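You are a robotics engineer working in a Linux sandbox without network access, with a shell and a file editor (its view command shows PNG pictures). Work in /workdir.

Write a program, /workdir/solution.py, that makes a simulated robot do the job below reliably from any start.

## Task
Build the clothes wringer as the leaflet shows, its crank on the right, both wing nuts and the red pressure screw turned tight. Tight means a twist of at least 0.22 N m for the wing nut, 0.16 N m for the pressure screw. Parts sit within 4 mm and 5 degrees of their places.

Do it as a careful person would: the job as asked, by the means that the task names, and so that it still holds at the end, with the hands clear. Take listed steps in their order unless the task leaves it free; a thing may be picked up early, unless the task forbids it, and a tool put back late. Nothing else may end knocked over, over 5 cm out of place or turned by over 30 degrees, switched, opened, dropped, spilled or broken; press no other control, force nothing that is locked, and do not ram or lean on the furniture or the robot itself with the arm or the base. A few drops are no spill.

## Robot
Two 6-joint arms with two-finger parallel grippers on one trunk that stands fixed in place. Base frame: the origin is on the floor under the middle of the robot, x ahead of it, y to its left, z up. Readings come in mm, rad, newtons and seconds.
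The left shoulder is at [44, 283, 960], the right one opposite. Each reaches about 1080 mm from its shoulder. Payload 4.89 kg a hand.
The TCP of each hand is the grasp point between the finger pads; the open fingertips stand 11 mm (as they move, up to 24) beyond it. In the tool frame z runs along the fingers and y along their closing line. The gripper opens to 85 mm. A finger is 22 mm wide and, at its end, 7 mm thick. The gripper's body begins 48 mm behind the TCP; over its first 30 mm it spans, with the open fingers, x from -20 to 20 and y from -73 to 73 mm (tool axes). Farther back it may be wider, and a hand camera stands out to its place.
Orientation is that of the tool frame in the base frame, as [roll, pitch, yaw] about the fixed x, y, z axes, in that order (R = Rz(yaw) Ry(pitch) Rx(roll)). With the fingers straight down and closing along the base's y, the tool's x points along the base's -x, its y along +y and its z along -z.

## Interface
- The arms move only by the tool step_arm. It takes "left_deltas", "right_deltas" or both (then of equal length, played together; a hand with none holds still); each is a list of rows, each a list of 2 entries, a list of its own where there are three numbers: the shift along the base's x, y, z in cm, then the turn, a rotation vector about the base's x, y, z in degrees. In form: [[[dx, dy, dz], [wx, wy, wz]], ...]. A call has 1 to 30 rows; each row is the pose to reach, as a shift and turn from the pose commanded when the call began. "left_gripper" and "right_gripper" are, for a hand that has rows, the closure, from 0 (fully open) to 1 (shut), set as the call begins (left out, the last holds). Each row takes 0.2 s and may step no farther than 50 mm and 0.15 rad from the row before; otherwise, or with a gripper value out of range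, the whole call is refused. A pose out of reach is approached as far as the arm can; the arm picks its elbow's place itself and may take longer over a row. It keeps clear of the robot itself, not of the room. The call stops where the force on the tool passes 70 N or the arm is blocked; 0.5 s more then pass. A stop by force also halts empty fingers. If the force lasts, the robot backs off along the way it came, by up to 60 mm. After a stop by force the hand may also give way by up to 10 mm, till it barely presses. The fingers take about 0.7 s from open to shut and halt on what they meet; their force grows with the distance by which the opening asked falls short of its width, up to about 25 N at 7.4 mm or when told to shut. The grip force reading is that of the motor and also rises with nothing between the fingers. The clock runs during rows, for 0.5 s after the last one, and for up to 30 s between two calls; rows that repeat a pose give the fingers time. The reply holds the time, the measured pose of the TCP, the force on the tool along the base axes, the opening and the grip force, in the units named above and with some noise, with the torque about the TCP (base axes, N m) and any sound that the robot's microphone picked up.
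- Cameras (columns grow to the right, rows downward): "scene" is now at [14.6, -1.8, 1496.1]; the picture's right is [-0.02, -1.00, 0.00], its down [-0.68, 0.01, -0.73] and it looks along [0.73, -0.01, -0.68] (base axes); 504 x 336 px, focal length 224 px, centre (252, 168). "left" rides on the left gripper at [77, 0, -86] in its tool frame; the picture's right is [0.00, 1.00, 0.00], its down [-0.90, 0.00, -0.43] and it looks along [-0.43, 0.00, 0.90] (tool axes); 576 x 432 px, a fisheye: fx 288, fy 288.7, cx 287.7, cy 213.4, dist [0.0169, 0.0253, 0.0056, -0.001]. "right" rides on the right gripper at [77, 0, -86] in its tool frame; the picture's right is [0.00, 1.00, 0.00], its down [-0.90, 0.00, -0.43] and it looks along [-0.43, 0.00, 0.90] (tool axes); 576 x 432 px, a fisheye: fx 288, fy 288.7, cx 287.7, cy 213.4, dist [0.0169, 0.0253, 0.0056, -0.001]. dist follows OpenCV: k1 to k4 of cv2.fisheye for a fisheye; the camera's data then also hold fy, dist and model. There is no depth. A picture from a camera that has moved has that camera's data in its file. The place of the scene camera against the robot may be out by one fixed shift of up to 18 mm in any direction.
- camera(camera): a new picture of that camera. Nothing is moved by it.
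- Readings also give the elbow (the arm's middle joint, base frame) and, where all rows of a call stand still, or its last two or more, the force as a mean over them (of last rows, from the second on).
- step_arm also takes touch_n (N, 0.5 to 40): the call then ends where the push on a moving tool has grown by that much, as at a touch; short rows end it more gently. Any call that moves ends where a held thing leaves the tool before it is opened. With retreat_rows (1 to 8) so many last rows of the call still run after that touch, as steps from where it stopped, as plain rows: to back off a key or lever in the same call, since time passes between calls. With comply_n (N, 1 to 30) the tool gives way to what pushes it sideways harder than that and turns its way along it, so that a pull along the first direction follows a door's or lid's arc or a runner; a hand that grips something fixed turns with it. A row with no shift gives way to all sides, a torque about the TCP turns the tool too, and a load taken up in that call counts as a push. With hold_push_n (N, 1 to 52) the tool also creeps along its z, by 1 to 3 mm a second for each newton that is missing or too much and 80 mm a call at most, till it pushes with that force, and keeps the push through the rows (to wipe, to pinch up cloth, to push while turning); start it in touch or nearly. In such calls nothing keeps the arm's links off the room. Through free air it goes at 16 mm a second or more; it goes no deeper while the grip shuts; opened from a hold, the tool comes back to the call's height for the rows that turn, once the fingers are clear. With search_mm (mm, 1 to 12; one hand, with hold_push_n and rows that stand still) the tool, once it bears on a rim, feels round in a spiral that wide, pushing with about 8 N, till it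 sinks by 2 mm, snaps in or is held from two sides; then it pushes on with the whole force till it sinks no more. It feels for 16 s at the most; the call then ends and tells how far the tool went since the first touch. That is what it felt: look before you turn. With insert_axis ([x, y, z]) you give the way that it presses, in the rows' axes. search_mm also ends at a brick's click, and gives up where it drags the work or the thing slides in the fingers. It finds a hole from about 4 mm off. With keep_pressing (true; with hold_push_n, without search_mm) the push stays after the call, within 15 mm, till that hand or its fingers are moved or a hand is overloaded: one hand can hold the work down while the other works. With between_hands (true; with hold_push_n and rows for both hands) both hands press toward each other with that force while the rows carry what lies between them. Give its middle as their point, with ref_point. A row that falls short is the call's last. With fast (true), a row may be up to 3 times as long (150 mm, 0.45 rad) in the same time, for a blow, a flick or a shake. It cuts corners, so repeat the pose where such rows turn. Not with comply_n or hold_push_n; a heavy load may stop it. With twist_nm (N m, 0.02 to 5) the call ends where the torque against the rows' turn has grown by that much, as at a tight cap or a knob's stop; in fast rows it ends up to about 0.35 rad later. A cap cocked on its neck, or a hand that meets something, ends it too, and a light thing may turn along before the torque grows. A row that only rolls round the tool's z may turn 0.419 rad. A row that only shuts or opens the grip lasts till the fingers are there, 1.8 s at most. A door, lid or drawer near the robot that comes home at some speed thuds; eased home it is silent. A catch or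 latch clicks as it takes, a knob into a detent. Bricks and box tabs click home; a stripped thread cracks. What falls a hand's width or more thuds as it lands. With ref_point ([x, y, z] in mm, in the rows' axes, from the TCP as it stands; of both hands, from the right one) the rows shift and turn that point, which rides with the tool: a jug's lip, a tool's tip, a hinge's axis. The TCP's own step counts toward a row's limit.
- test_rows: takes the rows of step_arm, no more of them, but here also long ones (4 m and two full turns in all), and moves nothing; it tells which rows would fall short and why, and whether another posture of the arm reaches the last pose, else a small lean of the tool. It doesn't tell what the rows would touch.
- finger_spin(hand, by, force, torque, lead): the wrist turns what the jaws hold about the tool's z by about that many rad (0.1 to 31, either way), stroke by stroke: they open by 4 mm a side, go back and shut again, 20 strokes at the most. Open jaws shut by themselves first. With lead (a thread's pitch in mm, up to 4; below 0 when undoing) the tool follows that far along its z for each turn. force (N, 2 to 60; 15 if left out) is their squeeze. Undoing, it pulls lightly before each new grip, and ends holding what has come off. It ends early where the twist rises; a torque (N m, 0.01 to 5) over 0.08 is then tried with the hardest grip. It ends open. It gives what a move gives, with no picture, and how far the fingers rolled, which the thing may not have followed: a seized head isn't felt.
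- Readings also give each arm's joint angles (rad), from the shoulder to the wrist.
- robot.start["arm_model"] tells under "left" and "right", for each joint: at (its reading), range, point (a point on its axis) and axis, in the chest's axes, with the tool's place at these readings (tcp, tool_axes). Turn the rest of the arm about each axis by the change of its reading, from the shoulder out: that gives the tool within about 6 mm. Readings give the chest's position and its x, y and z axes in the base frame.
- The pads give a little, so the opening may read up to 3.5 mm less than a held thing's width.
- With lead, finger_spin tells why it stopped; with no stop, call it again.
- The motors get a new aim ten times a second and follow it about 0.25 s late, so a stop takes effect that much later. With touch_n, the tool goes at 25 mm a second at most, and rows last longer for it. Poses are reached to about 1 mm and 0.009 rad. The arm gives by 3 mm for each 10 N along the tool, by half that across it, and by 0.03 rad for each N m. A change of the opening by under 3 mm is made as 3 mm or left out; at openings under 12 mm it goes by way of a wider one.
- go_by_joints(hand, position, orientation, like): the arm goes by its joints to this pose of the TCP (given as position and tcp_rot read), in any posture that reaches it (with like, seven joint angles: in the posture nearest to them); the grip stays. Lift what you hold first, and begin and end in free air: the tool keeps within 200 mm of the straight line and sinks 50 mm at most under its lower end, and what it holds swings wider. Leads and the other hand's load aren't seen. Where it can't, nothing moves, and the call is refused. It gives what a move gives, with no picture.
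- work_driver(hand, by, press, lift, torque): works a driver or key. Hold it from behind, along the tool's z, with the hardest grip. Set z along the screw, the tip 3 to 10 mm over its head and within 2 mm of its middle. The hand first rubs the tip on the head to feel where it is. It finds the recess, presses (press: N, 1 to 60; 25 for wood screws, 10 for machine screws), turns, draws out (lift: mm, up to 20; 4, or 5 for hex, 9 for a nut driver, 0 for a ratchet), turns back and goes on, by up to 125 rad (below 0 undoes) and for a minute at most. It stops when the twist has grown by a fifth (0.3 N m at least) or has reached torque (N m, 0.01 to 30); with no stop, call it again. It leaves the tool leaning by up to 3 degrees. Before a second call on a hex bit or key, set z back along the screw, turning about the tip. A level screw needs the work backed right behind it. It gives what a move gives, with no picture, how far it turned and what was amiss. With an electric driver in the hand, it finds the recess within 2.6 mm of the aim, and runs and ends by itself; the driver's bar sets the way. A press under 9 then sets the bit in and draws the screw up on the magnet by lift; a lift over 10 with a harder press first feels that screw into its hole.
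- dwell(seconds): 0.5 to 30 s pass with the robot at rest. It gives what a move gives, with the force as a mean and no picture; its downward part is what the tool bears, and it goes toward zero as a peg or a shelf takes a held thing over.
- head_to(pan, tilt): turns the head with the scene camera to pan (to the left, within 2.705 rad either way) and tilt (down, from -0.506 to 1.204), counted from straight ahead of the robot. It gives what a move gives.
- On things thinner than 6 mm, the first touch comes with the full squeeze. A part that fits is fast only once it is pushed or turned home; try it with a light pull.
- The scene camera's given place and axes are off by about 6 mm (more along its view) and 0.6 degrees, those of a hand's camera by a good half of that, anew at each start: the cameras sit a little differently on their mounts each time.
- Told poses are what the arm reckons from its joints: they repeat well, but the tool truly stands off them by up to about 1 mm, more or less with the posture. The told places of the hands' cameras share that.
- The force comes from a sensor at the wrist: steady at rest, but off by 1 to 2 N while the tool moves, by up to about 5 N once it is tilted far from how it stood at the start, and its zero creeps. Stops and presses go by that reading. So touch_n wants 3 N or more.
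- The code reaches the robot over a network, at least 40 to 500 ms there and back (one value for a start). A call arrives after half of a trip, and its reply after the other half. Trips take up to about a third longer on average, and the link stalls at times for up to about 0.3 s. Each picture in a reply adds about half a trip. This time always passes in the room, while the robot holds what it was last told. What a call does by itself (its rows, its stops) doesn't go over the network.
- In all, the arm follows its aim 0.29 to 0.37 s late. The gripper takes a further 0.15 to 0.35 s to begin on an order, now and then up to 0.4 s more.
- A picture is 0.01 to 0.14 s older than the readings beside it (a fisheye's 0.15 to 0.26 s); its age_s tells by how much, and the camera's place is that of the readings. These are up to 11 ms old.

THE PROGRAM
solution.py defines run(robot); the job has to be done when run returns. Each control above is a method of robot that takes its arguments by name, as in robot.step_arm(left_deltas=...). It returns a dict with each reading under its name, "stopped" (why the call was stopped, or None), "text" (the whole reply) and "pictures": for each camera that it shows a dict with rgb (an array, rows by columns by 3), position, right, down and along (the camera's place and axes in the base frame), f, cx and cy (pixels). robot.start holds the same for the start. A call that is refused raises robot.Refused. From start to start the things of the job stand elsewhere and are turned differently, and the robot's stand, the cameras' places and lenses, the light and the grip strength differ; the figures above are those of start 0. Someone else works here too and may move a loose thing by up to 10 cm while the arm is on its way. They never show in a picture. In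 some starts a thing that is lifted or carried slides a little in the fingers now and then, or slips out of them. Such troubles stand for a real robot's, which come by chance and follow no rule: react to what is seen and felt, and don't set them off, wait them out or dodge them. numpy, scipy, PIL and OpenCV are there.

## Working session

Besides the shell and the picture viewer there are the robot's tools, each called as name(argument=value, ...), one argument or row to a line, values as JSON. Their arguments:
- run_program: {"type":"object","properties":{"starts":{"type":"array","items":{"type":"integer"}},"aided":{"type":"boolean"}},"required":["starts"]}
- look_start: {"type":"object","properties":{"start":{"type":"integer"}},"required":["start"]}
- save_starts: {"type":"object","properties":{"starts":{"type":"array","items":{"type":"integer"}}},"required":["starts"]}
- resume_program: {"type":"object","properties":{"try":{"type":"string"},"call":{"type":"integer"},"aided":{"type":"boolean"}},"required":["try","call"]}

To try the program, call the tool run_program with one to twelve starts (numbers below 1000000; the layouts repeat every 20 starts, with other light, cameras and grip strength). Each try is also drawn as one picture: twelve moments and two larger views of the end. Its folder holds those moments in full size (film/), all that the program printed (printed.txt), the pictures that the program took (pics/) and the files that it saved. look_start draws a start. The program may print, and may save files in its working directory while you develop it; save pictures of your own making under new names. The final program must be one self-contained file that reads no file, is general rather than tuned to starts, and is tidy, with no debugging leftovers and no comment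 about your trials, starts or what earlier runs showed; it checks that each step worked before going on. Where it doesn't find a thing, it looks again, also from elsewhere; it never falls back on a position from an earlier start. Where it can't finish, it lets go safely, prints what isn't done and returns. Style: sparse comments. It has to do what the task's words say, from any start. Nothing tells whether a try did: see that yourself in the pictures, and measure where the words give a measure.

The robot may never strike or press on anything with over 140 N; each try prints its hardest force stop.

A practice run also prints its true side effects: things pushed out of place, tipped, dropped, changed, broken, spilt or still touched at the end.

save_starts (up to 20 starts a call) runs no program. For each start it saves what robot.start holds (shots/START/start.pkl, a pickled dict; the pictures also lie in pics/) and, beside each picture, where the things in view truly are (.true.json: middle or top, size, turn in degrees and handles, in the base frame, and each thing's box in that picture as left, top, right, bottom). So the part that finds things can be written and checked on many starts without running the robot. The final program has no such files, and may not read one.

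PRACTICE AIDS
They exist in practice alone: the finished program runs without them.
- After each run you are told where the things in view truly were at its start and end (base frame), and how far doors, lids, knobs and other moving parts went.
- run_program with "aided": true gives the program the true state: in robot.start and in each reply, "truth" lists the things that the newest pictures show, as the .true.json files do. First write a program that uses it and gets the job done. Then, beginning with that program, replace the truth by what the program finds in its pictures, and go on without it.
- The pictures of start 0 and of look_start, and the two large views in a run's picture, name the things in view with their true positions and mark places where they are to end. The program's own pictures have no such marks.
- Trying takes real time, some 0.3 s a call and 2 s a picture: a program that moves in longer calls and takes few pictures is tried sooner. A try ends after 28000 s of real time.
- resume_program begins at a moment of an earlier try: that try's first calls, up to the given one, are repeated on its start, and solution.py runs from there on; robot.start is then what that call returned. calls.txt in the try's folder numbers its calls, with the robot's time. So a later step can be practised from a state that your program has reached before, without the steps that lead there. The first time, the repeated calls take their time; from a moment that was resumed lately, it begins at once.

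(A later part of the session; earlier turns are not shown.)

```bash
cd /workdir; cat src/c_vision.py src/d_kin.py
```

```text
# ---------------------------------------------------------------- pictures and model fitting

MOUNT_PLAY = (3, 3, 5, 0.006, 0.006, 0.006)


class View:
    """One picture. play is how far its camera may stand off the told place (mm, rad)."""

    def __init__(self, picture, name, mount=np.eye(4), blockers=(), play=(0.25, 0.0006)):
        axes = np.c_[picture["right"], picture["down"], picture["along"]]
        self.told = pose(picture["position"], Rotation.from_matrix(axes).as_matrix())
        self.T = self.told @ mount
        self.name, self.blockers, self.play = name, list(blockers), play
        self.focal = np.array([picture["f"], picture.get("fy", picture["f"])])
        self.centre = np.array([picture["cx"], picture["cy"]]) - 0.5
        self.lens = picture.get("dist")
        self.rgb = np.ascontiguousarray(picture["rgb"], np.uint8)
        self.size, self.likely = np.array(self.rgb.shape[1::-1]), None

    @property
    def eye(self):
        return self.T[:3, 3]

    def bent(self, angle):
        k, a2 = self.lens, angle * angle
        return 1 + a2 * (k[0] + a2 * (k[1] + a2 * (k[2] + a2 * k[3])))

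    def project(self, points):
        p = (points - self.eye) @ self.T[:3, :3]
        if self.lens is None:
            scale = 1 / np.maximum(p[..., 2], 1)
        else:
            r = np.hypot(p[..., 0], p[..., 1]) + 1e-9
            angle = np.minimum(np.arctan2(r, p[..., 2]), 1.5)
            scale = angle * self.bent(angle) / r
        return p[..., :2] * scale[..., None] * self.focal + self.centre

    def rays(self, pixels):
        xy = (np.asarray(pixels, float) - self.centre) / self.focal
        z = np.ones(xy.shape[:-1] + (1,))
        if self.lens is not None:
            angle = r = np.linalg.norm(xy, axis=-1, keepdims=True) + 1e-9
            for _ in range(8):
                angle = r / self.bent(angle)
            xy, z = xy * np.sin(angle) / r, np.cos(angle)
        return unit(np.concatenate([xy, z], -1) @ self.T[:3, :3].T)

    def on_level(self, pixels, z):
        rays = self.rays(pixels)
        return self.eye + rays * (z - self.eye[2]) / np.minimum(rays[..., 2:], -1e-3)

    def inside(self, pixels, margin=4):
        framed = np.all((pixels > margin) & (pixels < self.size - 1 - margin), -1)
        return framed & (np.linalg.norm(pixels - self.centre, axis=-1) < 0.56 * self.size[0])

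    def open_to(self, points, others=()):
        """Which points are in the picture and not hidden by the hands or by the other bodies."""
        free = self.inside(self.project(points))
        for shape, T in self.blockers + list(others):
            if free.any():
                back = inv(T)
                free[free] = ~shape.blocks(place(back, self.eye), place(back, points[free]))
        return free

    @cached_property
    def tensor(self):
        """Colour structure tensor at twice the resolution, relative to the brightness."""
        image = cv2.resize(self.rgb.astype(np.float32), None, fx=2, fy=2, interpolation=cv2.INTER_CUBIC)
        image = cv2.GaussianBlur(image, (0, 0), 1.1)
        light = 0.4 * cv2.blur(image.mean(2), (9, 9))[..., None] + 50
        gx, gy = (cv2.Sobel(image, -1, *k, scale=25) / light for k in ((1, 0), (0, 1)))
        return np.dstack([(gx * gx).mean(2), (gx * gy).mean(2), (gy * gy).mean(2)])

    @cached_property
    def flow(self):
        """The blurred direction of the edges, as cosine and sine of the doubled angle."""
        xx, xy, yy = np.moveaxis(cv2.resize(self.tensor, self.size, interpolation=cv2.INTER_AREA), -1, 0)
        return cv2.GaussianBlur(np.dstack([xx - yy, 2 * xy]) / (xx + yy + 80)[..., None], (0, 0), 1.2)

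    @cached_property
    def clear(self):
        """A mask of the pixels that no hand covers."""
        rows, columns = np.mgrid[2:self.size[1]:4, 2:self.size[0]:4]
        free = self.open_to(self.eye + 330 * self.rays(np.c_[columns.ravel(), rows.ravel()]))
        return cv2.resize(cv2.erode(np.float32(free).reshape(rows.shape), None), self.size)

    def tints(self, board):
        """Red against green, green against blue and brightness, all relative to the parts board."""
        logs = np.log(cv2.GaussianBlur(np.float32(self.rgb), (0, 0), 0.8) + 6)
        spots = place(board, box(np.linspace(-215, 95, 24), np.linspace(-380, 380, 50), [0]))
        pixels = self.project(spots[self.open_to(spots, [(FRAME, board)])])
        if len(pixels) < 20:
            return None
        tints = logs @ np.float32([[1, 0, 0.33], [-1, 1, 0.33], [0, -1, 0.33]])
        return tints - np.median(sample(tints, pixels), 0)

    def edge_strength(self, pixels, normals):
        xx, xy, yy = np.moveaxis(sample(self.tensor, 2 * pixels + 0.5), -1, 0)
        across = xx * normals[..., 0] ** 2 + 2 * xy * normals[..., 0] * normals[..., 1] + yy * normals[..., 1] ** 2
        return np.sqrt(np.maximum(across - 1.5 * (xx + yy - across), 0))

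    def edges_of(self, shape, T, others=()):
        """The visible edge points of a body: their index, place, pixel and normal in the picture."""
        index = shape.seen_edges(place(inv(T), self.eye))
        points = place(T, shape.points[index])
        free = self.open_to(points, others)
        index, points = index[free], points[free]
        pixels = self.project(points)
        run = self.project(points + 0.5 * shape.tangents[index] @ T[:3, :3].T) - pixels
        length = np.linalg.norm(run, axis=1)
        keep = length > 0.3 * 0.5 * self.focal[0] / np.linalg.norm(points - self.eye, axis=1)
        normals = run[keep, ::-1] * (1, -1) / length[keep, None]
        return index[keep], points[keep], pixels[keep], normals


def sample(image, pixels):
    flat = pixels.reshape(-1, 2).astype(np.float32)
    padded = np.pad(flat, ((0, -len(flat) % 256 + 256), (0, 0))).reshape(-1, 256, 2)
    values = cv2.remap(image, padded, None, cv2.INTER_LINEAR, borderMode=cv2.BORDER_REPLICATE)
    return values.reshape(len(padded) * 256, -1)[:len(flat)].reshape(pixels.shape[:-1] + image.shape[2:])


def find_edges(view, pixels, normals, reach):
    """For each point, the offset along its normal to the likeliest edge, and that edge's weight."""
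    steps = np.arange(-reach - 0.5, reach + 0.6, 0.5)
    g = view.edge_strength(pixels[:, None] + steps[:, None] * normals[:, None], normals[:, None])
    before, here, after = g[:, :-2], g[:, 1:-1], g[:, 2:]
    merit = (here >= before) * (here > after) * here / (here + 12) * np.exp(-(steps[1:-1] / reach) ** 2)
    best = (np.arange(len(g)), merit.argmax(1))
    a, b, c = before[best], here[best], after[best]
    offsets = steps[1:-1][best[1]] + 0.25 * (a - c) / np.minimum(a - 2 * b + c, -1e-6)
    found = merit[best] > 0
    return np.where(found, offsets, 0), found * b * b / (b * b + 25)


class Body:
    """A shape being fitted. spread: how far it may lie from T (three shifts, three turns) in the given axes."""

    def __init__(self, shape, T, spread=(8, 8, 8, 0.2, 0.2, 0.2), axes=np.eye(3), views=None):
        self.shape, self.T, self.prior, self.views = shape, T, T, views
        self.stiffness = np.kron(np.eye(2), axes[:3, :3]).T / np.array(spread, float)[:, None]
        self.support, self.count, self.doubt = 0.0, 0.0, np.full(6, np.inf)


def fit(bodies, views, others=(), reaches=(5, 3, 2, 1.5), mounts=False):
    """Moves the bodies, and within their play the cameras, until the model's edges lie on the pictures' edges."""
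    names = sorted({v.name for v in views}) if mounts else []
    count = 6 * (len(bodies) + len(views) + len(names))
    block = lambda k: slice(6 * k, 6 * k + 6)
    start = [v.T for v in views]
    x = np.zeros(count)
    lead = 6 * len(bodies)
    stiff = 1 / np.r_[np.repeat([v.play for v in views], 3), MOUNT_PLAY * len(names)]
    for reach in np.repeat(reaches, 2):
        rows, misses, weights, owners = [], [], [], []
        for j, view in enumerate(views):
            shown = [b for b in bodies if b.views is None or view in b.views]
            for body in shown:
                i = bodies.index(body)
                around = [(b.shape, b.T) for b in shown if b is not body] + list(others)
                index, points, pixels, normals = view.edges_of(body.shape, body.T, around)
                if not len(index):
                    continue
                offsets, weight = find_edges(view, pixels, normals, reach)
                g = np.stack([((view.project(points + 0.1 * e) - pixels) * normals).sum(1) for e in np.eye(3)], 1) / 0.1
                J = np.zeros((len(index), count))
                J[:, block(i)] = np.c_[g, np.cross(points - body.T[:3, 3], g)]
                R = view.T[:3, :3]
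                J[:, block(len(bodies) + j)] = -np.c_[g @ R, np.cross(points - view.eye, g) @ R]
                if mounts:
                    J[:, block(len(bodies) + len(views) + names.index(view.name))] = J[:, block(len(bodies) + j)]
                share = body.shape.shares[index]
                rows.append(J)
                misses.append(offsets)
                weights.append(weight * share)
                owners.append(np.c_[np.full(len(index), i), share])
        if not rows:
            break
        J, miss, weight, owner = np.vstack(rows), np.concatenate(misses), np.concatenate(weights), np.vstack(owners)
        H0, pull = np.zeros((count, count)), np.zeros(count)
        H0[lead:, lead:], pull[lead:] = np.diag(stiff ** 2), -stiff ** 2 * x[lead:]
        for i, body in enumerate(bodies):
            H0[block(i), block(i)] = body.stiffness.T @ body.stiffness
            pull[block(i)] = H0[block(i), block(i)] @ difference(body.prior, body.T)
        d = np.zeros(count)
        for scale in (reach, reach / 2, reach / 3, reach / 3):
            w = weight / (1 + ((miss - J @ d) / scale) ** 2) ** 2
            H = (J.T * w) @ J + H0
            d = np.linalg.solve(H, J.T @ (w * miss) + pull)
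        x += d
        doubt = np.sqrt(np.diag(np.linalg.inv(H)))
        for i, body in enumerate(bodies):
            mine = owner[:, 0] == i
            body.T, body.doubt, body.count = nudged(body.T, d[block(i)]), doubt[block(i)], owner[mine, 1].sum()
            body.support = (weight * np.exp(-((miss - J @ d) / 0.9) ** 2))[mine].sum() / max(body.count, 1)
        for j, view in enumerate(views):
            own = x[block(len(bodies) + j)]
            if mounts:
                own = own + x[block(len(bodies) + len(views) + names.index(view.name))]
            view.T = start[j] @ nudged(np.eye(4), own)
    return {name: nudged(np.eye(4), x[block(len(bodies) + len(views) + k)]) for k, name in enumerate(names)}


def calibrate(frame, views):
    """Finds the frame's pose and each camera's place on its mount, from pictures of the frame and the pads."""
    body = Body(FRAME, frame, (5, 5, 3, 0.002, 0.002, 0.03), views=views)
    for view in views:
        view.T, view.play = view.told, (0.4, 0.001)
    mounts = fit([body], views, reaches=(8, 5, 3), mounts=True)
    pads = []
    for view in views:
        twin = copy.copy(view)
        twin.T, twin.blockers, twin.play = view.told @ mounts[view.name], [], (1e-3, 1e-6)
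        pads.append(Body(pads_shape(view.width), view.tool, (0.15, 0.15, 0.15, 1e-3, 1e-3, 1e-3), views=[twin]))
    rest = fit([body] + pads, views + [pad.views[0] for pad in pads], mounts=True)
    return body, {name: mounts[name] @ rest[name] for name in mounts}


# ---------------------------------------------------------------- kinematics, collisions and paths

UPPER_ARM, FOREARM, WRIST_SIDE, WRIST_LINK, HAND = 425.0, 392.0, 134.0, 100.0, 242.0
JOINT_LOW = np.array([-1.5, -1.2, 0.25, -1.0, 0.3, -2.95])
JOINT_HIGH = np.array([1.5, 1.85, 2.7, 4.6, 2.84, 2.95])
LEVERS = np.array([900, 900, 600, 350, 300, 150])
DOWN = np.diag([-1.0, 1, -1, 1])
LENS = np.array([77.0, 0, -86])
SIGHT = unit([-0.43, 0, 0.9])

# Spheres over the links: weights of (root, elbow, wrist, bend, head, link axis, sideways axis), and the radius.
LINK_SPHERES = np.array(
    [(0, 0, 0, 1, 0, k, 0, 43) for k in (-20, 10, 40, 70)]
    + [(0, 0, 1, 0, 0, 0, k, 44) for k in (-100, -70, -40, -10, 20)]
    + [(0, k, 1 - k, 0, 0, 0, 0, 44 + 18 * k) for k in np.linspace(0.1, 1, 10)]
    + [(k, 1 - k, 0, 0, 0, 0, -138, 66) for k in np.linspace(0, 0.75, 6)])


def cross(a, b):
    return np.array([a[1] * b[2] - a[2] * b[1], a[2] * b[0] - a[0] * b[2], a[0] * b[1] - a[1] * b[0]])


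class Linkage:
    """One arm in its elbow-up posture; side is 1 on the left and -1 on the right."""

    def __init__(self, side, root):
        self.side, self.root = side, root

    def chain(self, qs):
        """The tool poses and link spheres for rows of joint angles."""
        s, q = self.side, np.reshape(qs, (-1, 6)).T[..., None]
        out, across = np.cos(q[0]) * EX - s * np.sin(q[0]) * EY, s * np.sin(q[0]) * EX + np.cos(q[0]) * EY
        way = lambda angle: np.sin(angle) * out + np.cos(angle) * EZ
        elbow = self.root + UPPER_ARM * way(q[1])
        wrist = elbow + FOREARM * way(q[1] + q[2])
        link = way(q[1] + q[2] - q[3] + np.pi / 2)
        z = np.sin(q[4]) * np.cross(across, link) - s * np.cos(q[4]) * across
        x = -np.cos(q[5]) * link + s * np.sin(q[5]) * np.cross(z, link)
        bend = wrist - s * WRIST_SIDE * across
        head = bend + WRIST_LINK * link
        tools = np.tile(np.eye(4), (len(z), 1, 1))
        tools[:, :3] = np.stack([x, np.cross(z, x), z, head + HAND * z], 2)
        centres = LINK_SPHERES[:, :7] @ np.stack([self.root + 0 * z, elbow, wrist, bend, head, link, s * across], 1)
        return tools, np.dstack([centres, np.tile(LINK_SPHERES[:, 7], (len(z), 1))])

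    def spheres(self, qs, hand):
        tools, links = self.chain(qs)
        return np.concatenate([carried(tools, hand), links], 1)

    def joints(self, T, slack=0.0):
        """The joint angles for a tool pose, or None where it is out of reach."""
        s, x, z = self.side, T[:3, 0], T[:3, 2]
        head = T[:3, 3] - HAND * z - self.root
        radius2 = head[0] ** 2 + head[1] ** 2 - WRIST_SIDE ** 2
        if radius2 < 1e4:
            return None
        azimuth = np.arctan2(head[1], head[0]) + s * np.arctan2(WRIST_SIDE, np.sqrt(radius2))
        out = np.array([np.cos(azimuth), np.sin(azimuth), 0])
        across = cross(EZ, out)
        link = unit(cross(z, across) + 1e-9)
        r, h = (head - WRIST_LINK * link) @ out, head[2] - WRIST_LINK * link[2]
        cosine = (r * r + h * h - UPPER_ARM ** 2 - FOREARM ** 2) / (2 * UPPER_ARM * FOREARM)
        if abs(cosine) > 1:
            return None
        elbow = np.arccos(cosine)
        shoulder = np.arctan2(r, h) - np.arctan2(FOREARM * np.sin(elbow), UPPER_ARM + FOREARM * cosine)
        pitch = shoulder + elbow + np.pi / 2 - np.arctan2(link @ out, link[2])
        q = np.array([-s * azimuth, shoulder, elbow, (pitch + 1.3) % (2 * np.pi) - 1.3,
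                      np.arccos(np.clip(-s * (z @ across), -1, 1)),
                      np.arctan2(s * (x @ cross(z, link)), -(x @ link))])
        return q if np.all((q > JOINT_LOW - slack) & (q < JOINT_HIGH + slack)) else None

    def along(self, tools, slack=0.0):
        """The joint angles for a run of nearby poses, or None unless the arm passes through all of them."""
        qs = []
        for T in tools:
            q = self.joints(T, slack)
            if q is None or (qs and np.abs(q - qs[-1]).max() > 1):
                return None
            qs.append(q)
        return np.array(qs)


def strain(q):
    """A cost for postures near the stretched elbow, the straight wrist or the end of the last joint."""
    return np.maximum([3 * (0.55 - q[2]), 3 * (abs(q[4] - np.pi / 2) - 1), 2 * (abs(q[5]) - 2.6)], 0).sum()


def carried(poses, spheres):
    poses = np.reshape(poses, (-1, 4, 4))
    centres = spheres[:, :3] @ poses[:, :3, :3].transpose(0, 2, 1) + poses[:, None, :3, 3]
    return np.dstack([centres, np.tile(spheres[:, 3], (len(poses), 1))])


class Cloud:
    """Spheres as an obstacle."""

    def __init__(self, spheres):
        self.centres, self.radii = spheres[:, :3], spheres[:, 3:]
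        low, high = (self.centres - self.radii).min(0), (self.centres + self.radii).max(0)
        self.middle, self.half = (low + high) / 2, (high - low) / 2

    def gap(self, points):
        return (cdist(self.centres, points) - self.radii).min(0)


def clearance(spheres, obstacles, cap=15.0):
    """For each set of spheres, its least distance from the obstacles, counted up to cap."""
    flat = spheres.reshape(-1, 4)
    least = np.full(len(flat), float(cap))
    for shape, T in obstacles:
        points = (flat[:, :3] - T[:3, 3]) @ T[:3, :3]
        beyond = np.abs(points - shape.middle) - shape.half
        near = np.flatnonzero(np.maximum(np.maximum(beyond[:, 0], beyond[:, 1]), beyond[:, 2]) - flat[:, 3] < least)
        for k in range(0, len(near), 4000):
            some = near[k:k + 4000]
            least[some] = np.minimum(least[some], shape.gap(points[some]) - flat[some, 3])
    return least.reshape(spheres.shape[:2]).min(1, initial=cap)


def find_path(linkage, start, goal, hand, obstacles, margin=14):
    """A smooth curve of joint angles that keeps clear of the obstacles, or None."""
    rise, draw_in = np.array([0, -1, 0, -1, 0, 0]), np.array([0, -0.55, 1, 0.45, 0, 0])
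    random = np.random.default_rng(0)
    detours = [(k * rise, k * rise) for k in (0, 0.12, 0.25, 0.4)]
    for size in np.linspace(0.3, 1.1, 90):
        detours.append([size * (random.uniform(0, 0.8) * rise + random.uniform(-0.1, 1.3) * draw_in
                                + random.normal(0, (0.2, 0, 0, 0.4, 0.4, 0.5))) for _ in range(2)])
    ends = np.maximum(clearance(linkage.spheres([start, goal], hand), obstacles, margin), -2) - 1.5
    for first, second in detours:
        knots = np.array([start, 0.85 * start + 0.15 * goal + first, 0.15 * start + 0.85 * goal + second, goal])
        span = np.abs(np.diff(knots, axis=0) * LEVERS).sum()
        u = np.linspace(0, 1, int(span / 15) + 8)[:, None]
        qs = np.hstack([(1 - u) ** 3, 3 * u * (1 - u) ** 2, 3 * u * u * (1 - u), u ** 3]) @ knots
        low, high = np.min([JOINT_LOW, start, goal], 0) - 1e-6, np.max([JOINT_HIGH, start, goal], 0) + 1e-6
        if np.any((qs < low) | (qs > high)):
            continue
        away = [np.linalg.norm((qs - q) * LEVERS, axis=1) for q in (start, goal)]
        needed = np.minimum(margin, np.minimum(*(end + 0.08 * d for end, d in zip(ends, away))))
        if all(np.all(clearance(linkage.spheres(qs[k::6], hand), obstacles, margin) >= needed[k::6])
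               for k in (0, 3, 1, 4, 2, 5)):
            return qs
    return None


def timed(linkage, qs):
    """The tool poses, one for each row, that play a curve of joint angles with a soft start and stop."""
    tools = linkage.chain(qs)[0]
    turns = np.linalg.norm(rotvec(tools[1:, :3, :3] @ tools[:-1, :3, :3].transpose(0, 2, 1)), axis=1)
    rows = np.max([np.linalg.norm(np.diff(tools[:, :3, 3], axis=0), axis=1) / 44, turns / 0.135,
                   np.abs(np.diff(qs, axis=0)).max(1) / 0.17], 0)
    clock = np.r_[0, np.cumsum(rows + 1e-9)]
    count = int(clock[-1]) + 3
    pace = np.minimum(np.minimum(np.arange(count) + 1, count - np.arange(count)) * 0.4, 1)
    moments = np.cumsum(pace) / pace.sum() * clock[-1]
    if np.diff(np.r_[0, moments]).max() > 1:
        moments = np.linspace(0, clock[-1], count + 1)[1:]
    return list(linkage.chain(np.column_stack([np.interp(moments, clock, q) for q in qs.T]))[0])
```

```bash
cd /workdir; cat src/e_kinds.py src/e_search.py src/f_cell.py
```

```text
# ---------------------------------------------------------------- the kinds of parts


class Kind:
    """rests: the attitudes in which it lies; twins: poses in its own axes that leave it looking the same."""

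    def __init__(self, name, shape, colour, rests, seats, twins=(np.eye(4), rz(180)), painted=None):
        self.name, self.shape, self.colour, self.rests, self.seats, self.twins = name, shape, colour, rests, seats, twins
        self.painted = painted or shape
        self.long = shape.half.max() > 50


UPRIGHT = [np.eye(4)]
ANY_SIDE = [np.eye(4), rx(180), rx(90), ry(90)]
RUBBER = Shape([rod(0, [(-78, 19), (78, 19)])], 50)
HANDLE = Shape([box((-25, 25), (-6, 6), (39.5, 51.5)), rod(2, [(35, 9), (53, 9)])], 50)

PAN = Kind("drip pan", pan_shape(), "slate", UPRIGHT, [shift(z=20) @ rz(90)])
WOOD = Kind("wooden bearing", bearing_shape(0, 11.8, 17.9, 22, 5.45, 9.9), "walnut", ANY_SIDE,
            [shift(0, s * POST_Y, SLOT_FLOOR) @ rz(90) for s in (1, -1)])
CRANK = Kind("crank roller", roller_shape(True), "white", [rx(-90), rx(90)], [shift(z=86) @ rz(-90)], UPRIGHT, RUBBER)
ROLLER = Kind("plain roller", roller_shape(False), "white", UPRIGHT, [shift(z=124) @ rz(90)], painted=RUBBER)
BRASS = Kind("brass bearing", bearing_shape(28, 10.2, 3.9, 0, 6, 9.4), "brass", ANY_SIDE,
             [shift(0, s * POST_Y, 118) @ rz(90) for s in (1, -1)])
SPRING = Kind("leaf spring", spring_shape(), "navy", [np.eye(4), rx(90)], [shift(z=146) @ rz(90)])
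BAR = Kind("top bar", bar_shape(), "pale", [np.eye(4), rx(180)], [shift(z=POST_TOP) @ rz(90)])
NUT = Kind("wing nut", nut_shape(), "steel", [rx(115), np.eye(4), rx(90), rx(160)],
           [shift(-s * STUD_X, s * POST_Y, POST_TOP + 20) for s in (1, -1)])
SCREW = Kind("pressure screw", screw_shape(), "red", [rx(90), np.eye(4)], [shift(z=POST_TOP - 8)], painted=HANDLE)
FEED = Kind("feed board", feed_shape(), "pale", [np.eye(4), rx(-165), rx(90)], [shift(-46.3, 0, 94) @ rz(-90)], UPRIGHT)
LEAFLET = [PAN, WOOD, CRANK, ROLLER, BRASS, SPRING, BAR, NUT, SCREW, FEED]


# ---------------------------------------------------------------- finding things

# For each colour, the middle and the spread of its tints.
TINTS = {"board": ((0.01, 0.01, -0.03), (0.035, 0.05, 0.2)), "shade": ((-0.05, -0.05, -0.55), (0.05, 0.08, 0.35)),
         "table": ((-0.39, -0.25, 0.4), (0.035, 0.035, 0.3)), "pale": ((-0.04, 0.04, 0.38), (0.04, 0.06, 0.17)),
         "walnut": ((0.14, -0.02, -0.7), (0.09, 0.12, 0.45)), "brass": ((0.03, 0.7, -0.45), (0.13, 0.28, 0.5)),
         "red": ((0.67, -0.25, -0.25), (0.15, 0.1, 0.4)), "steel": ((-0.22, -0.31, 0.1), (0.055, 0.07, 0.45)),
         "white": ((-0.22, -0.27, 0.68), (0.03, 0.04, 0.15)), "slate": ((-0.29, -0.36, -0.18), (0.04, 0.05, 0.22)),
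         "navy": ((-0.31, -0.48, -0.75), (0.07, 0.1, 0.4)), "green": ((-0.68, -0.12, -0.4), (0.13, 0.06, 0.3))}
GREYS = ("steel", "white", "slate", "navy")


def colour_map(view, board, colour):
    """For each pixel, the chance that it shows this colour; None where the view shows too little of the board."""
    if view.likely is None:
        tints = view.tints(board)
        if tints is None:
            return None
        view.likely = {name: (1 + (((tints - np.float32(middle)) / np.float32(spread)) ** 2).sum(2) / 4) ** -3.5
                       / np.float32(np.prod(spread)) for name, (middle, spread) in TINTS.items()}
    rivals = [name for name in TINTS if name == colour or name not in GREYS or colour != "steel"]
    return view.likely[colour] / (sum(view.likely[name] for name in rivals) + 0.3)


def match(kind, T, views, board, others, shifts=np.zeros((1, 3))):
    """How well the part's edges and outline agree with the pictures at T, for each of the shifts."""
    total, weight, back = np.zeros(len(shifts)), 1e-6, inv(T)
    for view in views:
        index, points, pixels, normals = view.edges_of(kind.shape, T, others)
        trust = len(index) / (len(index) + 12)
        some = slice(None, None, len(index) // 90 + 1)
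        index, points, pixels, normals = index[some], points[some], pixels[some], normals[some]
        if len(index) < 8:
            continue
        moved = view.project(points + shifts[:, None])
        doubled = np.c_[normals[:, 0] ** 2 - normals[:, 1] ** 2, 2 * normals[:, 0] * normals[:, 1]]
        score = (sample(view.flow, moved) * doubled).sum(2) @ kind.shape.shares[index] / kind.shape.shares[index].sum()
        colour = kind.colour and colour_map(view, board, kind.colour)
        if colour is not None:
            aside = np.vstack([-2.5 * normals, 2.5 * normals])
            ends, eye = place(back, view.eye + view.rays(np.tile(pixels, (2, 1)) + aside)), place(back, view.eye)
            inner, outer = kind.painted.blocks(eye, ends, True), ~kind.shape.blocks(eye, ends, True)
            contrast = inner / (inner.sum() + 2) - outer / (outer.sum() + 2)
            score += 0.5 * sample(colour, np.tile(moved, (1, 2, 1)) + aside) @ contrast
        nearness = trust / np.linalg.norm(points.mean(0) - view.eye)
        total, weight = total + nearness * trust * score, weight + nearness
    return total / weight


def leanings(kind, middle, board):
    """Level, and tipped over the edges of the board that are near."""
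    x, y, _ = place(inv(board), middle)
    edges = [(x - BOARD_FRONT, -EX), (105 - x, EX), (390 - y, EY), (390 + y, -EY)]
    near = [board[:3, :3] @ out for inward, out in edges if -32 < inward < 8]
    return [np.eye(4)] + [turn(np.cross(EZ, out), degrees) for out in near for degrees in (12, 25)]


def resting(kind, R, middle, board):
    """The pose with this attitude that has its middle over the given point and lies on the board or the table."""
    T = pose(np.zeros(3), R[:3, :3])
    T[:3, 3] = middle - place(T, kind.painted.middle)
    points = place(inv(board) @ T, kind.shape.points)
    on_board = (points[:, 0] > BOARD_FRONT) & (points[:, 0] < 105) & (np.abs(points[:, 1]) < 390)
    return shift(z=np.max(np.where(on_board, 0, -BOARD_THICKNESS) - points[:, 2])) @ T


def refine(kind, T, views, others=(), reaches=(5, 3, 2, 1.5), spread=(6, 6, 6, 0.12, 0.12, 0.2)):
    body = Body(kind.shape, T, spread)
    fit([body], [copy.copy(view) for view in views], others, reaches)
    return body


def footprint(shape, T, points):
    """Which of the points lie straight under or over the shape."""
    middle, back = place(T, shape.middle), inv(T)
    under = np.abs(points - middle)[:, :2].max(1) < np.linalg.norm(shape.half)
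    under[under] = shape.blocks(place(back, middle + 1e4 * EZ), place(back, points[under]), True)
    return under


def mosaic(views, board, grid, colours):
    """How much of these colours the pictures show at the points of the grid; near and steep views count most."""
    total, weight = np.zeros(len(grid)), 0.02
    for view in views:
        if colour_map(view, board, colours[0]) is not None:
            sight, pixels = view.eye - grid, view.project(grid)
            w = (300 * sight[:, 2] / (sight * sight).sum(1)) ** 2 * sample(view.clear, pixels) * view.inside(pixels)
            total, weight = total + w * sample(sum(colour_map(view, board, c) for c in colours), pixels), weight + w
    return np.float32(total / weight)


def seeds(kind, views, board, known, count):
    """The likeliest places and headings of a part, from the pictures laid over each other on the table."""
    step = 3
    xs, ys = np.arange(-320, 140, step), np.arange(-560, 560, step)
    grid = place(board, box(xs, ys, [0]))
    taken = np.any([footprint(shape, T, grid) for shape, T in known], 0).reshape(len(xs), -1)
    taken = cv2.dilate(np.float32(taken), np.ones((3, 3)))
    ground = mosaic(views, board, grid, ["board", "shade", "table", "pale"]).reshape(taken.shape)
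    ground = np.maximum(ground, 0.8 * taken)
    reach = int(np.linalg.norm(kind.shape.half) / step) + 6
    cells = np.arange(-reach, reach + 1) * step
    mean = lambda image, kernel: cv2.filter2D(image, -1, kernel / kernel.sum(), borderType=cv2.BORDER_REPLICATE)
    scores, labels = [], []
    for rest in kind.rests[:1 if kind.long else 2]:
        lying = rest @ shift(*-kind.painted.middle)
        height = -place(lying, kind.shape.corners)[:, 2].min()
        evidence = mosaic(views, board, grid + height * EZ, [kind.colour]).reshape(taken.shape) * (1 - taken)
        outline = np.float32(footprint(kind.painted, lying, box(cells, cells, [0]))).reshape(len(cells), -1)
        for degrees in range(0, 180, 3 if kind.long else 30):
            inner = cv2.warpAffine(outline, cv2.getRotationMatrix2D((reach, reach), degrees, 1), outline.shape)
            outer = cv2.dilate(inner, np.ones((9, 9))) - cv2.dilate(inner, np.ones((3, 3)))
            stands_out = mean(evidence, inner) - 0.8 * mean(evidence, outer)
            scores.append(stands_out * np.abs(mean(ground, outer)) ** (0.5 if kind.long else 2))
            labels.append((height, heading(board) + degrees))
    scores, best, found = np.array(scores), np.max(scores, 0), []
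    for _ in range(count):
        i, j = np.unravel_index(best.argmax(), best.shape)
        height, yaw = labels[scores[:, i, j].argmax()]
        found.append((best[i, j], place(board, (xs[i], ys[j], height)), yaw))
        claim = (4 * kind.painted.half[0] / step, 20) if kind.long else (16, 16)
        cv2.ellipse(best, ((int(j), int(i)), claim, float(heading(board) - yaw + 90)), -1, -1)
    return found


def best_views(views, point, others, count):
    views = [view for view in views if view.open_to(point[None] + 12 * EZ, others)[0]]
    return sorted(views, key=lambda view: np.sum((view.eye - point) ** 2) ** 1.5 / max(view.eye[2] - point[2], 1) ** 0.5)[:count]


def polish(kind, T, views, board, others):
    """Fits a part that lies near T; returns how well it then agrees with the pictures, and its pose."""
    body = refine(kind, T, views, others, (6, 3, 2) if kind.long else (3, 2))
    if kind.long:
        shifts = np.outer(np.arange(-24, 25, 1.5), body.T[:3, 0])
        best = shifts[match(kind, body.T, views, board, others, shifts).argmax()]
        body = refine(kind, shift(*best) @ body.T, views, others, (3, 2))
    solid = [(shape, at) for shape, at in others if shape is not FIXTURES]
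    buried = clearance(carried(body.T, kind.shape.spheres * (1, 1, 1, 0)), solid, 0)[0] < -4
    return match(kind, body.T, views, board, others)[0] + body.support * body.count / (body.count + 30) - buried, body.T


def examine(kind, spot, yaw, views, board, others):
    """Tries the attitudes that a part may have at a spot; returns the best one's score and pose."""
    views, turns = best_views(views, spot, others, 5 if kind.long else 3), 180 * (3 - len(kind.twins))
    attitudes = []
    for k, rest in enumerate(kind.rests):
        odd = 0.06 * (k > 0)
        if kind.long:
            attitudes += [(odd + abs(roll) / 400, rz(yaw + half) @ rx(roll) @ rest) for half in range(0, turns, 180)
                          for roll in ((0,) if kind.colour == "white" else (0, -16, 16))]
        else:
            attitudes += [(odd, lean @ rz(degrees) @ rest) for lean in leanings(kind, spot, board)
                          for degrees in range(0, turns if abs(rest[2, 2]) > 0.99 else 360, 15)]
    across = np.linspace(-7.5, 7.5, 7)
    shifts, tried = box(across, across, (-2, 3, 8) if kind.long else (-2, 2)), []
    for odd, R in attitudes:
        T = resting(kind, R, spot, board)
        scores = match(kind, T, views, board, others, shifts)
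        tried.append((scores.max() - odd, odd, shift(*shifts[scores.argmax()]) @ T))
    tried.sort(key=lambda t: -t[0])
    fitted = [(odd, *polish(kind, T, views, board, others)) for _, odd, T in tried[:3 if kind.long else 6]]
    return max(fitted, key=lambda f: f[1] - 2 * f[0])[1:]


def identify(kinds, views, board, known):
    """Finds parts of one colour anywhere on the table; returns a score and a pose for each."""
    spots = seeds(kinds[0], views, board, known, len(kinds) + (1 if kinds[0].long else 4))
    spots = [s for k, s in enumerate(spots) if k < len(kinds) or s[0] > 0.5 * spots[len(kinds) - 1][0]]
    others = known + [(FIXTURES, board)]
    found = {kind: [examine(kind, spot, yaw, views, board, others) for _, spot, yaw in spots] for kind in set(kinds)}

    def merit(order):
        middles = [place(found[kind][k][1], kind.painted.middle) for kind, k in zip(kinds, order)]
        twice = len(middles) > 1 and np.linalg.norm(middles[0] - middles[1]) < 15
        return sum(found[kind][k][0] + spots[k][0] for kind, k in zip(kinds, order)) - twice

    return [found[kind][k] for kind, k in zip(kinds, max(itertools.permutations(range(len(spots)), len(kinds)), key=merit))]


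# ---------------------------------------------------------------- the robot and what it knows of the table

OPEN = 85
AIMS = [rz(azimuth) @ ry(-lean) @ DOWN @ rz(roll) for lean in (5, 20, 35, 50, 65, 80)
        for azimuth in range(0, 360, 90 if lean < 10 else 20) for roll in range(0, 360, 45)]


class Setback(Exception):
    """A step went wrong and has to be thought over."""


class Part:
    def __init__(self, kind):
        self.kind, self.shape = kind, kind.shape
        self.T, self.seat = None, None

    @property
    def middle(self):
        return place(self.T, self.shape.middle)


class Arm:
    def __init__(self, name, side, start):
        self.name, self.side = name, side
        self.linkage = Linkage(side, np.add(start["chest position"], start["arm_model"][name]["point"][0]))
        self.home = shift(500, side * 440, 1080) @ DOWN
        self.mount, self.load, self.grip, self.other = np.eye(4), None, None, None
        self.read(start)

    def read(self, reply):
        get = lambda key: np.array(reply[f"{self.name}_{key}"], float)
        self.T = pose(get("position"), Rotation.from_euler("xyz", get("tcp_rot")).as_matrix())
        self.q, self.width = np.delete(get("joint angles"), 2), float(get("gripper_width"))
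        self.force, self.torque = get("contact_force"), get("wrist_torque")
        if self.load:
            self.load.T = self.T @ self.grip

    def hand(self, width=None):
        """The spheres of the hand and its load, in the tool's axes."""
        spheres = hand_spheres(round(self.width if width is None else width))
        return np.vstack([spheres, carried(self.grip, self.load.shape.spheres)[0]]) if self.load else spheres

    def cloud(self, poses=()):
        qs = [q for q in (self.linkage.joints(T, 0.1) for T in poses) if q is not None]
        return Cloud(self.linkage.spheres([self.q] + qs, self.hand()).reshape(-1, 4)), np.eye(4)

    def blocker(self):
        return hand_shape(round(self.width)), self.T


class Cell:
    def __init__(self, robot):
        self.robot = robot
        self.arms = [Arm("left", 1, robot.start), Arm("right", -1, robot.start)]
        self.arms[0].other, self.arms[1].other = self.arms[::-1]
        self.board, self.frame, self.parts = None, None, []

    def bodies(self, *without):
        """The frame and the parts, as pairs of shape and pose."""
        return [(FRAME, self.frame)] + [(p.shape, p.T) for p in self.parts if p.T is not None and p not in without]

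    def obstacles(self, *without):
        if self.frame is None:
            return [(TRUNK, np.eye(4))]
        held = [arm.load for arm in self.arms]
        return ([(shape, self.board) for shape in (TABLE, BOARD, FIXTURES, KEEP_OUT)] + [(TRUNK, np.eye(4))]
                + self.bodies(*without, *held))

    def follow(self, arm, poses, width=None, **options):
        """Plays tool poses as rows; returns whether a touch or a twist ended them early."""
        base = arm.T
        if width is not None:
            options[arm.name + "_gripper"] = float(np.clip(1 - width / 85.3, 0, 1))
        for k in range(0, len(poses), 30):
            steps = [difference(T, base) for T in poses[k:k + 30]]
            rows = [[(d[:3] / 10).tolist(), np.degrees(d[3:]).tolist()] for d in steps]
            try:
                reply = self.robot.step_arm(**{arm.name + "_deltas": rows}, **options)
            except self.robot.Refused as error:
                raise Setback(f"a move was refused: {error}")
            for each in self.arms:
                each.read(reply)
            stopped = reply["stopped"] or ""
            if "left the tool" in stopped:
                raise Setback("the part slipped out of the fingers")
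            if "as much as was asked" in stopped:
                return True
            if stopped or "out of reach" in reply["text"]:
                raise Setback(stopped or "a pose was out of reach")
            base = poses[k:k + 30][-1]
        return False

    def line(self, arm, goal, pace=30, **options):
        """Moves the tool straight to the goal, by pace mm a row."""
        mm, degrees = apart(goal, arm.T)
        count = int(max(mm / pace, degrees / 7)) + 1
        return self.follow(arm, [blend(arm.T, goal, (k + 1) / count) for k in range(count)] + [goal], **options)

    def settle(self, arm, goal):
        for _ in range(3):
            mm, degrees = apart(goal, arm.T)
            if mm < 0.25 and degrees < 0.12:
                break
            self.line(arm, goal, 10)

    def jaws(self, arm, width):
        self.follow(arm, [arm.T], width)

    def path_to(self, arm, goal, width=None):
        q = arm.linkage.joints(goal, 0.05)
        if q is None:
            return None
        hand = np.unique(np.vstack([arm.hand(), arm.hand(width)]), axis=0)
        return find_path(arm.linkage, arm.q, q, hand, self.obstacles() + [arm.other.cloud()])

    def travel(self, arm, goal, width=None, path=None):
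        path = self.path_to(arm, goal, width) if path is None else path
        if path is None:
            raise Setback("there is no free way for the arm")
        self.follow(arm, timed(arm.linkage, path) + [goal], width)

    def park(self, arm):
        if apart(arm.T, arm.home)[0] > 20:
            self.travel(arm, arm.home)

    def view(self, arm):
        picture = self.robot.camera(camera=arm.name)["pictures"][arm.name]
        return View(picture, arm.name, arm.mount, [arm.blocker(), arm.other.blocker()])

    def look(self, arm, points, distance, lean=25, unlike=(), hiders=(), shun=(), width=OPEN):
        """Takes a picture of the points from about this distance and lean, and from another side than the
        views in unlike. Returns None where the arm finds no such place."""
        centre, options = points.mean(0), []
        for reach in (distance, 1.3 * distance, 1.7 * distance):
            for aim in AIMS:
                sight, R = aim[:3, 2], (aim @ ry(18))[:3, :3]
                T = pose(centre - reach * sight - R @ LENS, R)
                q = arm.linkage.joints(T, -0.05)
                if q is not None:
                    alike = sum(max(0, 50 - slope(sight, centre - v.eye)) / 15
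                                + max(0, 60 - slope(R[:, 1], v.T[:3, 0])) / 60 * (v.name == arm.name) for v in unlike)
                    cost = (0.5 * np.abs(q - arm.q).max() + strain(q) + abs(slope(sight, -EZ) - lean) / 25
                            + alike + 4 * (reach / distance - 1))
                    options.append((cost, q, T))
        options.sort(key=lambda option: option[0])
        obstacles, hand, rated = self.obstacles() + [arm.other.cloud(), *shun], arm.hand(width), []
        for cost, q, T in options:
            if len(rated) > 4 and cost > sorted(r[0] for r in rated)[2]:
                break
            if clearance(arm.linkage.spheres(q, hand), obstacles, 18)[0] >= 18:
                eye = place(T, LENS)
                seen = unit(points - eye) @ T[:3, :3] @ SIGHT > 0.72
                for shape, at in [(hand_shape(width), T), arm.other.blocker(), *hiders]:
                    seen &= ~shape.blocks(place(inv(at), eye), place(inv(at), points))
                rated.append((cost + 6 * (1 - seen.mean()), T))
        for _, T in sorted(rated, key=lambda r: r[0])[:6]:
            path = self.path_to(arm, T, width)
            if path is not None:
                self.travel(arm, T, width, path)
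                return self.view(arm)
        return None
```

```bash
cd /workdir; cat dev/collect.py dev/ds.py dev/fake.py dev/dv.py tmp/s4.py tmp/dry.py tmp/c6.py; cat tool.py
```

```text
import pickle,time
class Kind:
    def __init__(s,shape): s.shape=shape
def run(robot):
    np.set_printoptions(precision=2,suppress=True,linewidth=160)
    c=Cell(robot); L,Q=c.arms; out=[]
    cam=robot.camera; seen={}
    def camera(**k):
        r=cam(**k); p=dict(r['pictures'][k['camera']]); p['rgb']=cv2.imencode('.png',p['rgb'])[1]
        out.append(dict(tag=tag,name=k['camera'],picture=p,truth=r['truth'],hands={a.name:(a.T,a.width) for a in c.arms})); 
        for t in r['truth']: seen[t['name'],tuple(t.get('centre',()))]=t
        return r
    robot.camera=camera
    tag='over'
    for a in c.arms:
        c.travel(a,shift(620,a.side*230,1090)@rz(-a.side*30)@ry(-20)@DOWN); c.view(a)
    fr=[t for t in seen.values() if t['name']=='wringer frame'][0]
    c.frame=c.board=F=shift(*fr['centre'][:2],749)@rz(fr['yaw']+90)
    ob=c.obstacles; LAYER=Shape([box((-280,130),(-480,480),(-9,30))],2000); c.obstacles=lambda *a:ob(*a)+[(LAYER,F)]
    for a in c.arms:
        c.park(a.other); vs=[]; tag='survey'; s=a.side
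        for x,y,z,d,lean,w in (((-200,60),(170,380),(0,),320,10,85),((-250,-80),(-40,200),(0,),280,15,85),((-66,66),(0,128),(0,200),300,55,50),((-200,66),(0,330),(0,100),360,45,85),((-66,66),(-60,128),(0,180),330,25,20)):
            t0=time.process_time(); v=c.look(a,place(F,box(x,np.array(y)*s,z)),d,lean,vs[-2:],width=w); vs.append(v)
    small=[t for t in seen.values() if t['name'] in('wooden bearing','brass bearing','wing nut','pressure screw')]
    small.sort(key=lambda t:t['centre'][1])
    for t in small:
        a=L if t['centre'][1]>0 else Q; c.park(a.other); tag=('close',t['name'],t['centre']); vs=[]
        for lean in (15,35):
            vs.append(c.look(a,box((-15,15),(-15,15),(0,))+t['centre'],180,lean,vs,[(FRAME,F),(FIXTURES,F)]))
    pickle.dump(out,open('data.pkl','wb'))
import sys,pickle,glob; sys.path[:0]=['/workdir/tmp','/workdir/dev','/workdir']
from k import *
np.set_printoptions(precision=2,suppress=True,linewidth=170)
def data(n):
    f=sorted(glob.glob(f'/workdir/runs/01[12]_start{n}/data.pkl'))[-1]
    D=pickle.load(open(f,'rb'))
    for d in D: d['picture']['rgb']=cv2.imdecode(d['picture']['rgb'],1)
    return D
def view_of(d,M=None):
    v=View(d['picture'],d['name'],np.eye(4) if M is None else M[d['name']],[(hand_shape(round(w)),T) for T,w in d['hands'].values()])
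    v.tool,v.width=d['hands'][d['name']]; v.d=d
    return v
def truth_of(D,name):
    out=[]
    for d in D:
        for t in d['truth']:
            if t['name']==name and t not in out: out.append(t)
    return out
def frame_truth(D):
    t=truth_of(D,'wringer frame')[0]; return shift(*t['centre'][:2],749)@rz(t['yaw']+90)
def mm(T): return difference(T,np.eye(4))*[1,1,1,57.3,57.3,57.3]
class Acc:
    """mean displacement of each model edge"""
    def __init__(s,shape): s.s=shape; n=len(shape.points); s.H=np.zeros((n,3,3)); s.b=np.zeros((n,3))
    def add(s,v,T,others=(),reach=2):
        i,P,uv,nn=v.edges_of(s.s,T,others)
        if not len(i): return
        o,w=find_edges(v,uv,nn,reach); g=np.stack([((v.project(P+0.1*e)-uv)*nn).sum(1) for e in T[:3,:3].T],1)/0.1
        w=w/(1+(o/1.0)**2)
        np.add.at(s.H,i,w[:,None,None]*g[:,:,None]*g[:,None]); np.add.at(s.b,i,(w*o)[:,None]*g)
    def report(s,least=50,sel=lambda p:True):
        sh=s.s; key=np.round(np.c_[sh.left,sh.right,(sh.left*sh.points).sum(1),(sh.right*sh.points).sum(1)],1)
        _,lab=np.unique(key,axis=0,return_inverse=True); lab=lab.ravel()
        for k in range(lab.max()+1):
            m=lab==k; H=s.H[m].sum(0)
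            if np.trace(H)>least and sel(sh.points[m].mean(0)):
                d=np.linalg.solve(H+np.eye(3)*np.trace(H)*0.02,s.b[m].sum(0)); print(sh.points[m].mean(0).round(1),'t',sh.tangents[m][0].round(1),'d',d,int(np.trace(H)))
def calibrated(n):
    D=data(n); F,M,Ts=pickle.load(open(f'/workdir/tmp/cal{n}.pkl','rb')); vs=[view_of(d,M) for d in D]
    for v,T in zip(vs,Ts): v.T=T
    return D,F,vs
import pickle,sys,json,numpy as np
from scipy.spatial.transform import Rotation
sys.path[:0]=['/workdir']
import truth
class Fake:
    """kinematic stand-in for the robot: moves exactly, returns the start pictures"""
    class Refused(Exception): pass
    def __init__(s,n,K):
        s.start=pickle.load(open(f'/workdir/shots/{n}/start.pkl','rb')); s.r=dict(s.start); s.K=K; s.truth=truth.things(n); s.t=0
        s.L={h:K.Linkage(k,np.array([60,420*k,960.])) for h,k in (('left',1),('right',-1))}
    def step_arm(s,**a):
        K=s.K; s.r=r=dict(s.r); r['stopped']=None; r['text']=''
        for h in ('left','right'):
            if h+'_deltas' in a:
                T0=K.pose(r[h+'_position'],Rotation.from_euler('xyz',r[h+'_tcp_rot']).as_matrix()); P=T0
                for d,w in a[h+'_deltas']:
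                    T=K.nudged(T0,np.r_[np.array(d)*10,np.radians(w)]); mm,dg=K.apart(T,P); assert mm<=50 and np.radians(dg)<=0.15,(mm,dg); P=T
                    q=s.L[h].joints(T,0.2); assert q is not None,T
                r[h+'_position']=T[:3,3]; r[h+'_tcp_rot']=Rotation.from_matrix(T[:3,:3]).as_euler('xyz'); r[h+'_joint angles']=np.insert(q,2,0)
                if h+'_gripper' in a: r[h+'_gripper_width']=85.3*(1-a[h+'_gripper'])
                s.t+=0.2*len(a[h+'_deltas'])+0.8
        return r
    def camera(s,camera):
        r=dict(s.r); p=dict(s.start['pictures'][camera]); K=s.K
        T=lambda r:K.pose(r[camera+'_position'],Rotation.from_euler('xyz',r[camera+'_tcp_rot']).as_matrix())
        D=T(r)@K.inv(T(s.start)); p['position']=K.place(D,p['position'])
        for k in ('right','down','along'): p[k]=D[:3,:3]@p[k]
        r['pictures']={camera:p}; r['truth']=s.truth; s.t+=0.3
        return r
import sys,pickle; sys.path[:0]=['/workdir/tmp','/workdir/dev','/workdir']
from k import *
import tool
np.set_printoptions(precision=2,suppress=True,linewidth=160)
def Z(d): return turn(EZ,d)
def Y(d): return turn(EY,d)
def X(d): return turn(EX,d)
def cam(v):
    c=dict(position=v.eye,right=v.T[:3,0],down=v.T[:3,1],along=v.T[:3,2],f=v.focal[0],fy=v.focal[1],cx=v.centre[0],cy=v.centre[1],rgb=v.rgb)
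    if v.lens is not None: c['dist']=v.lens
    return c
def overlay(v,items,px=400,others=(),pad=12,g=0.7,dots=True):
    """crop round the first item, with model edges"""
    uv=v.project(place(items[0][1],items[0][0].corners))
    lo=np.maximum(uv.min(0)-pad,0).astype(int); hi=np.minimum(uv.max(0)+pad,v.size).astype(int)
    if (hi-lo).min()<4: return np.zeros((10,10,3),np.uint8)
    s=px/(hi-lo).max()
    im=tool.gam(cv2.resize(v.rgb[lo[1]:hi[1],lo[0]:hi[0],::-1],None,fx=s,fy=s,interpolation=cv2.INTER_CUBIC),g)
    for sh,T in items if dots else []:
        i,P,uv,n=v.edges_of(sh,T,[o for o in list(items)+list(others) if o[1] is not T])
        for p in (uv-lo+0.5)*s-0.5: cv2.circle(im,tuple(np.round(p*16).astype(int)),14,(255,0,255),-1,cv2.LINE_AA,4)
    return im
import sys,time; sys.path[:0]=['/workdir/dev','/workdir/tmp']
from ds import *; from s3 import err,KN
for n in map(int,sys.argv[1:]):
    D,F,vs=calibrated(n); G=pickle.load(open(f'tmp/gt{n}.pkl','rb')); B=F@shift(z=-1.2); known=[(FRAME,F)]; t0=time.time(); line=[]; l2=[]; out=[]
    for ks in ((CRANK,ROLLER),(PAN,),(SPRING,),(BAR,FEED),(SCREW,),(BRASS,BRASS),(WOOD,WOOD),(NUT,NUT)):
        R=identify(ks,vs[:12],B,known)
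        for k,(sc,T) in zip(ks,R):
            e=err(k,T,G); line.append(k.name[:2]+' %.2f'%sc+('/%.0f,%.0f'%e if e[0]>4 or e[1]>8 else ''))
            if not k.long:
                c=place(T,k.painted.middle); ws=[v for v in vs[12:] if v.d['tag'][1]==k.name and np.linalg.norm(np.subtract(v.d['tag'][2],c))<30]
                if ws and n not in (0,1,3,5,8,11):
                    sc,T=examine(k,c,0,ws,B,known+[(FIXTURES,B)]); e=err(k,T,G); l2.append(k.name[:2]+' %.2f'%sc+('/%.0f,%.0f'%e if e[0]>1.5 or e[1]>5 else ''))
            out.append((k.name,T))
        known+=[(k.shape,r[1]) for k,r in zip(ks,R)]
    pickle.dump(out,open(f'tmp/found{n}.pkl','wb'))
    print(n,round(time.time()-t0),' '.join(line),'||',' '.join(l2),flush=True)
import sys,time
sys.path[:0]=['/workdir','/workdir/dev']
import solution as K, fake
for n in map(int,sys.argv[1:]):
    r=fake.Fake(n,K); t=time.time(); K.run(r); print(n,r.t,time.time()-t)
import sys,time; sys.path[:0]=['/workdir/dev']
from ds import *
for n in map(int,sys.argv[1:]):
    D=data(n); vs=[view_of(d) for d in D[:12]]; b,M=calibrate(frame_truth(D),vs)
    pickle.dump((b.T,M,[v.T for v in vs]),open(f'tmp/cal{n}.pkl','wb'))
import numpy as np,cv2,pickle,glob
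def ld(f):
    r=pickle.load(open(f,'rb')); return list(r['pictures'].values())[0]
def proj(c,P):
    P=np.asarray(P,float)-c['position']; x=P@c['right']; y=P@c['down']; z=P@c['along']
    if 'dist' not in c: return np.stack([c['cx']+c['f']*x/z,c['cy']+c['f']*y/z],-1)
    r=np.hypot(x,y)+1e-12; t=np.arctan2(r,z); k=c['dist']; t2=t*t
    d=t*(1+t2*(k[0]+t2*(k[1]+t2*(k[2]+t2*k[3]))))/r
    return np.stack([c['cx']+c['f']*x*d,c['cy']+c['fy']*y*d],-1)
def ray(c,uv):
    uv=np.asarray(uv,float); x=(uv[...,0]-c['cx'])/c['f']; y=(uv[...,1]-c['cy'])/c.get('fy',c['f'])
    if 'dist' in c:
        d=np.hypot(x,y)+1e-12; t=d.copy(); k=c['dist']
        for _ in range(8):
            t2=t*t; t=d/(1+t2*(k[0]+t2*(k[1]+t2*(k[2]+t2*k[3]))))
        x,y,z=x*np.sin(t)/d,y*np.sin(t)/d,np.cos(t)
    else: z=np.ones_like(x)
    v=x[...,None]*c['right']+y[...,None]*c['down']+z[...,None]*c['along']
    return v/np.linalg.norm(v,axis=-1,keepdims=True)
def plane(c,o,u,v,ru,rv_,res):
    a=np.arange(ru[0],ru[1],res*np.sign(ru[1]-ru[0])); b=np.arange(rv_[0],rv_[1],res*np.sign(rv_[1]-rv_[0]))
    P=np.array(o,float)+a[None,:,None]*np.array(u,float)+b[:,None,None]*np.array(v,float)
    m=proj(c,P).astype(np.float32)
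    return cv2.remap(c['rgb'][...,::-1].copy(),m[...,0],m[...,1],cv2.INTER_CUBIC)
def grid(ims,n):
    h=max(i.shape[0] for i in ims); w=max(i.shape[1] for i in ims)
    ims=[cv2.copyMakeBorder(i,0,h-i.shape[0]+2,0,w-i.shape[1]+2,cv2.BORDER_CONSTANT) for i in ims]
    while len(ims)%n: ims.append(ims[0]*0)
    return np.vstack([np.hstack(ims[i:i+n]) for i in range(0,len(ims),n)])
def view(c,at,half,px=600,up=(0,0,1)):
    """virtual pinhole view at a point, +-half mm there"""
    at=np.array(at,float); d=at-c['position']; d/=np.linalg.norm(d)
    up=np.array(up,float)
    if abs(d@up)>0.97: up=np.array([1.,0,0])
    u=np.cross(d,up); u/=np.linalg.norm(u); v=np.cross(d,u)
    h=half if np.ndim(half) else (half,half)
    return plane(c,at,u,v,(-h[0],h[0]),(-h[1],h[1]),2*max(h)/px)
def gam(im,g=0.7): return (255*(im/255.)**g).astype(np.uint8)
def gridded(c,o,u,v,ru,rv_,res,step=10,g=0.7):
    im=gam(plane(c,o,u,v,ru,rv_,res),g); ov=im.copy()
    for a in np.arange(np.ceil(min(ru)/step)*step,max(ru),step):
        x=int(round(abs(a-ru[0])/res)); cv2.line(ov,(x,0),(x,im.shape[0]),(0,0,255) if a==0 else (255,255,255),1); cv2.putText(im,'%g'%a,(x+1,11),0,0.35,(0,255,255),1); cv2.putText(ov,'%g'%a,(x+1,11),0,0.35,(0,255,255),1)
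    for a in np.arange(np.ceil(min(rv_)/step)*step,max(rv_),step):
        y=int(round(abs(a-rv_[0])/res)); cv2.line(ov,(0,y),(im.shape[1],y),(0,0,255) if a==0 else (255,255,255),1); cv2.putText(im,'%g'%a,(1,y-1),0,0.35,(0,255,255),1); cv2.putText(ov,'%g'%a,(1,y-1),0,0.35,(0,255,255),1)
    return cv2.addWeighted(im,0.7,ov,0.3,0)
```

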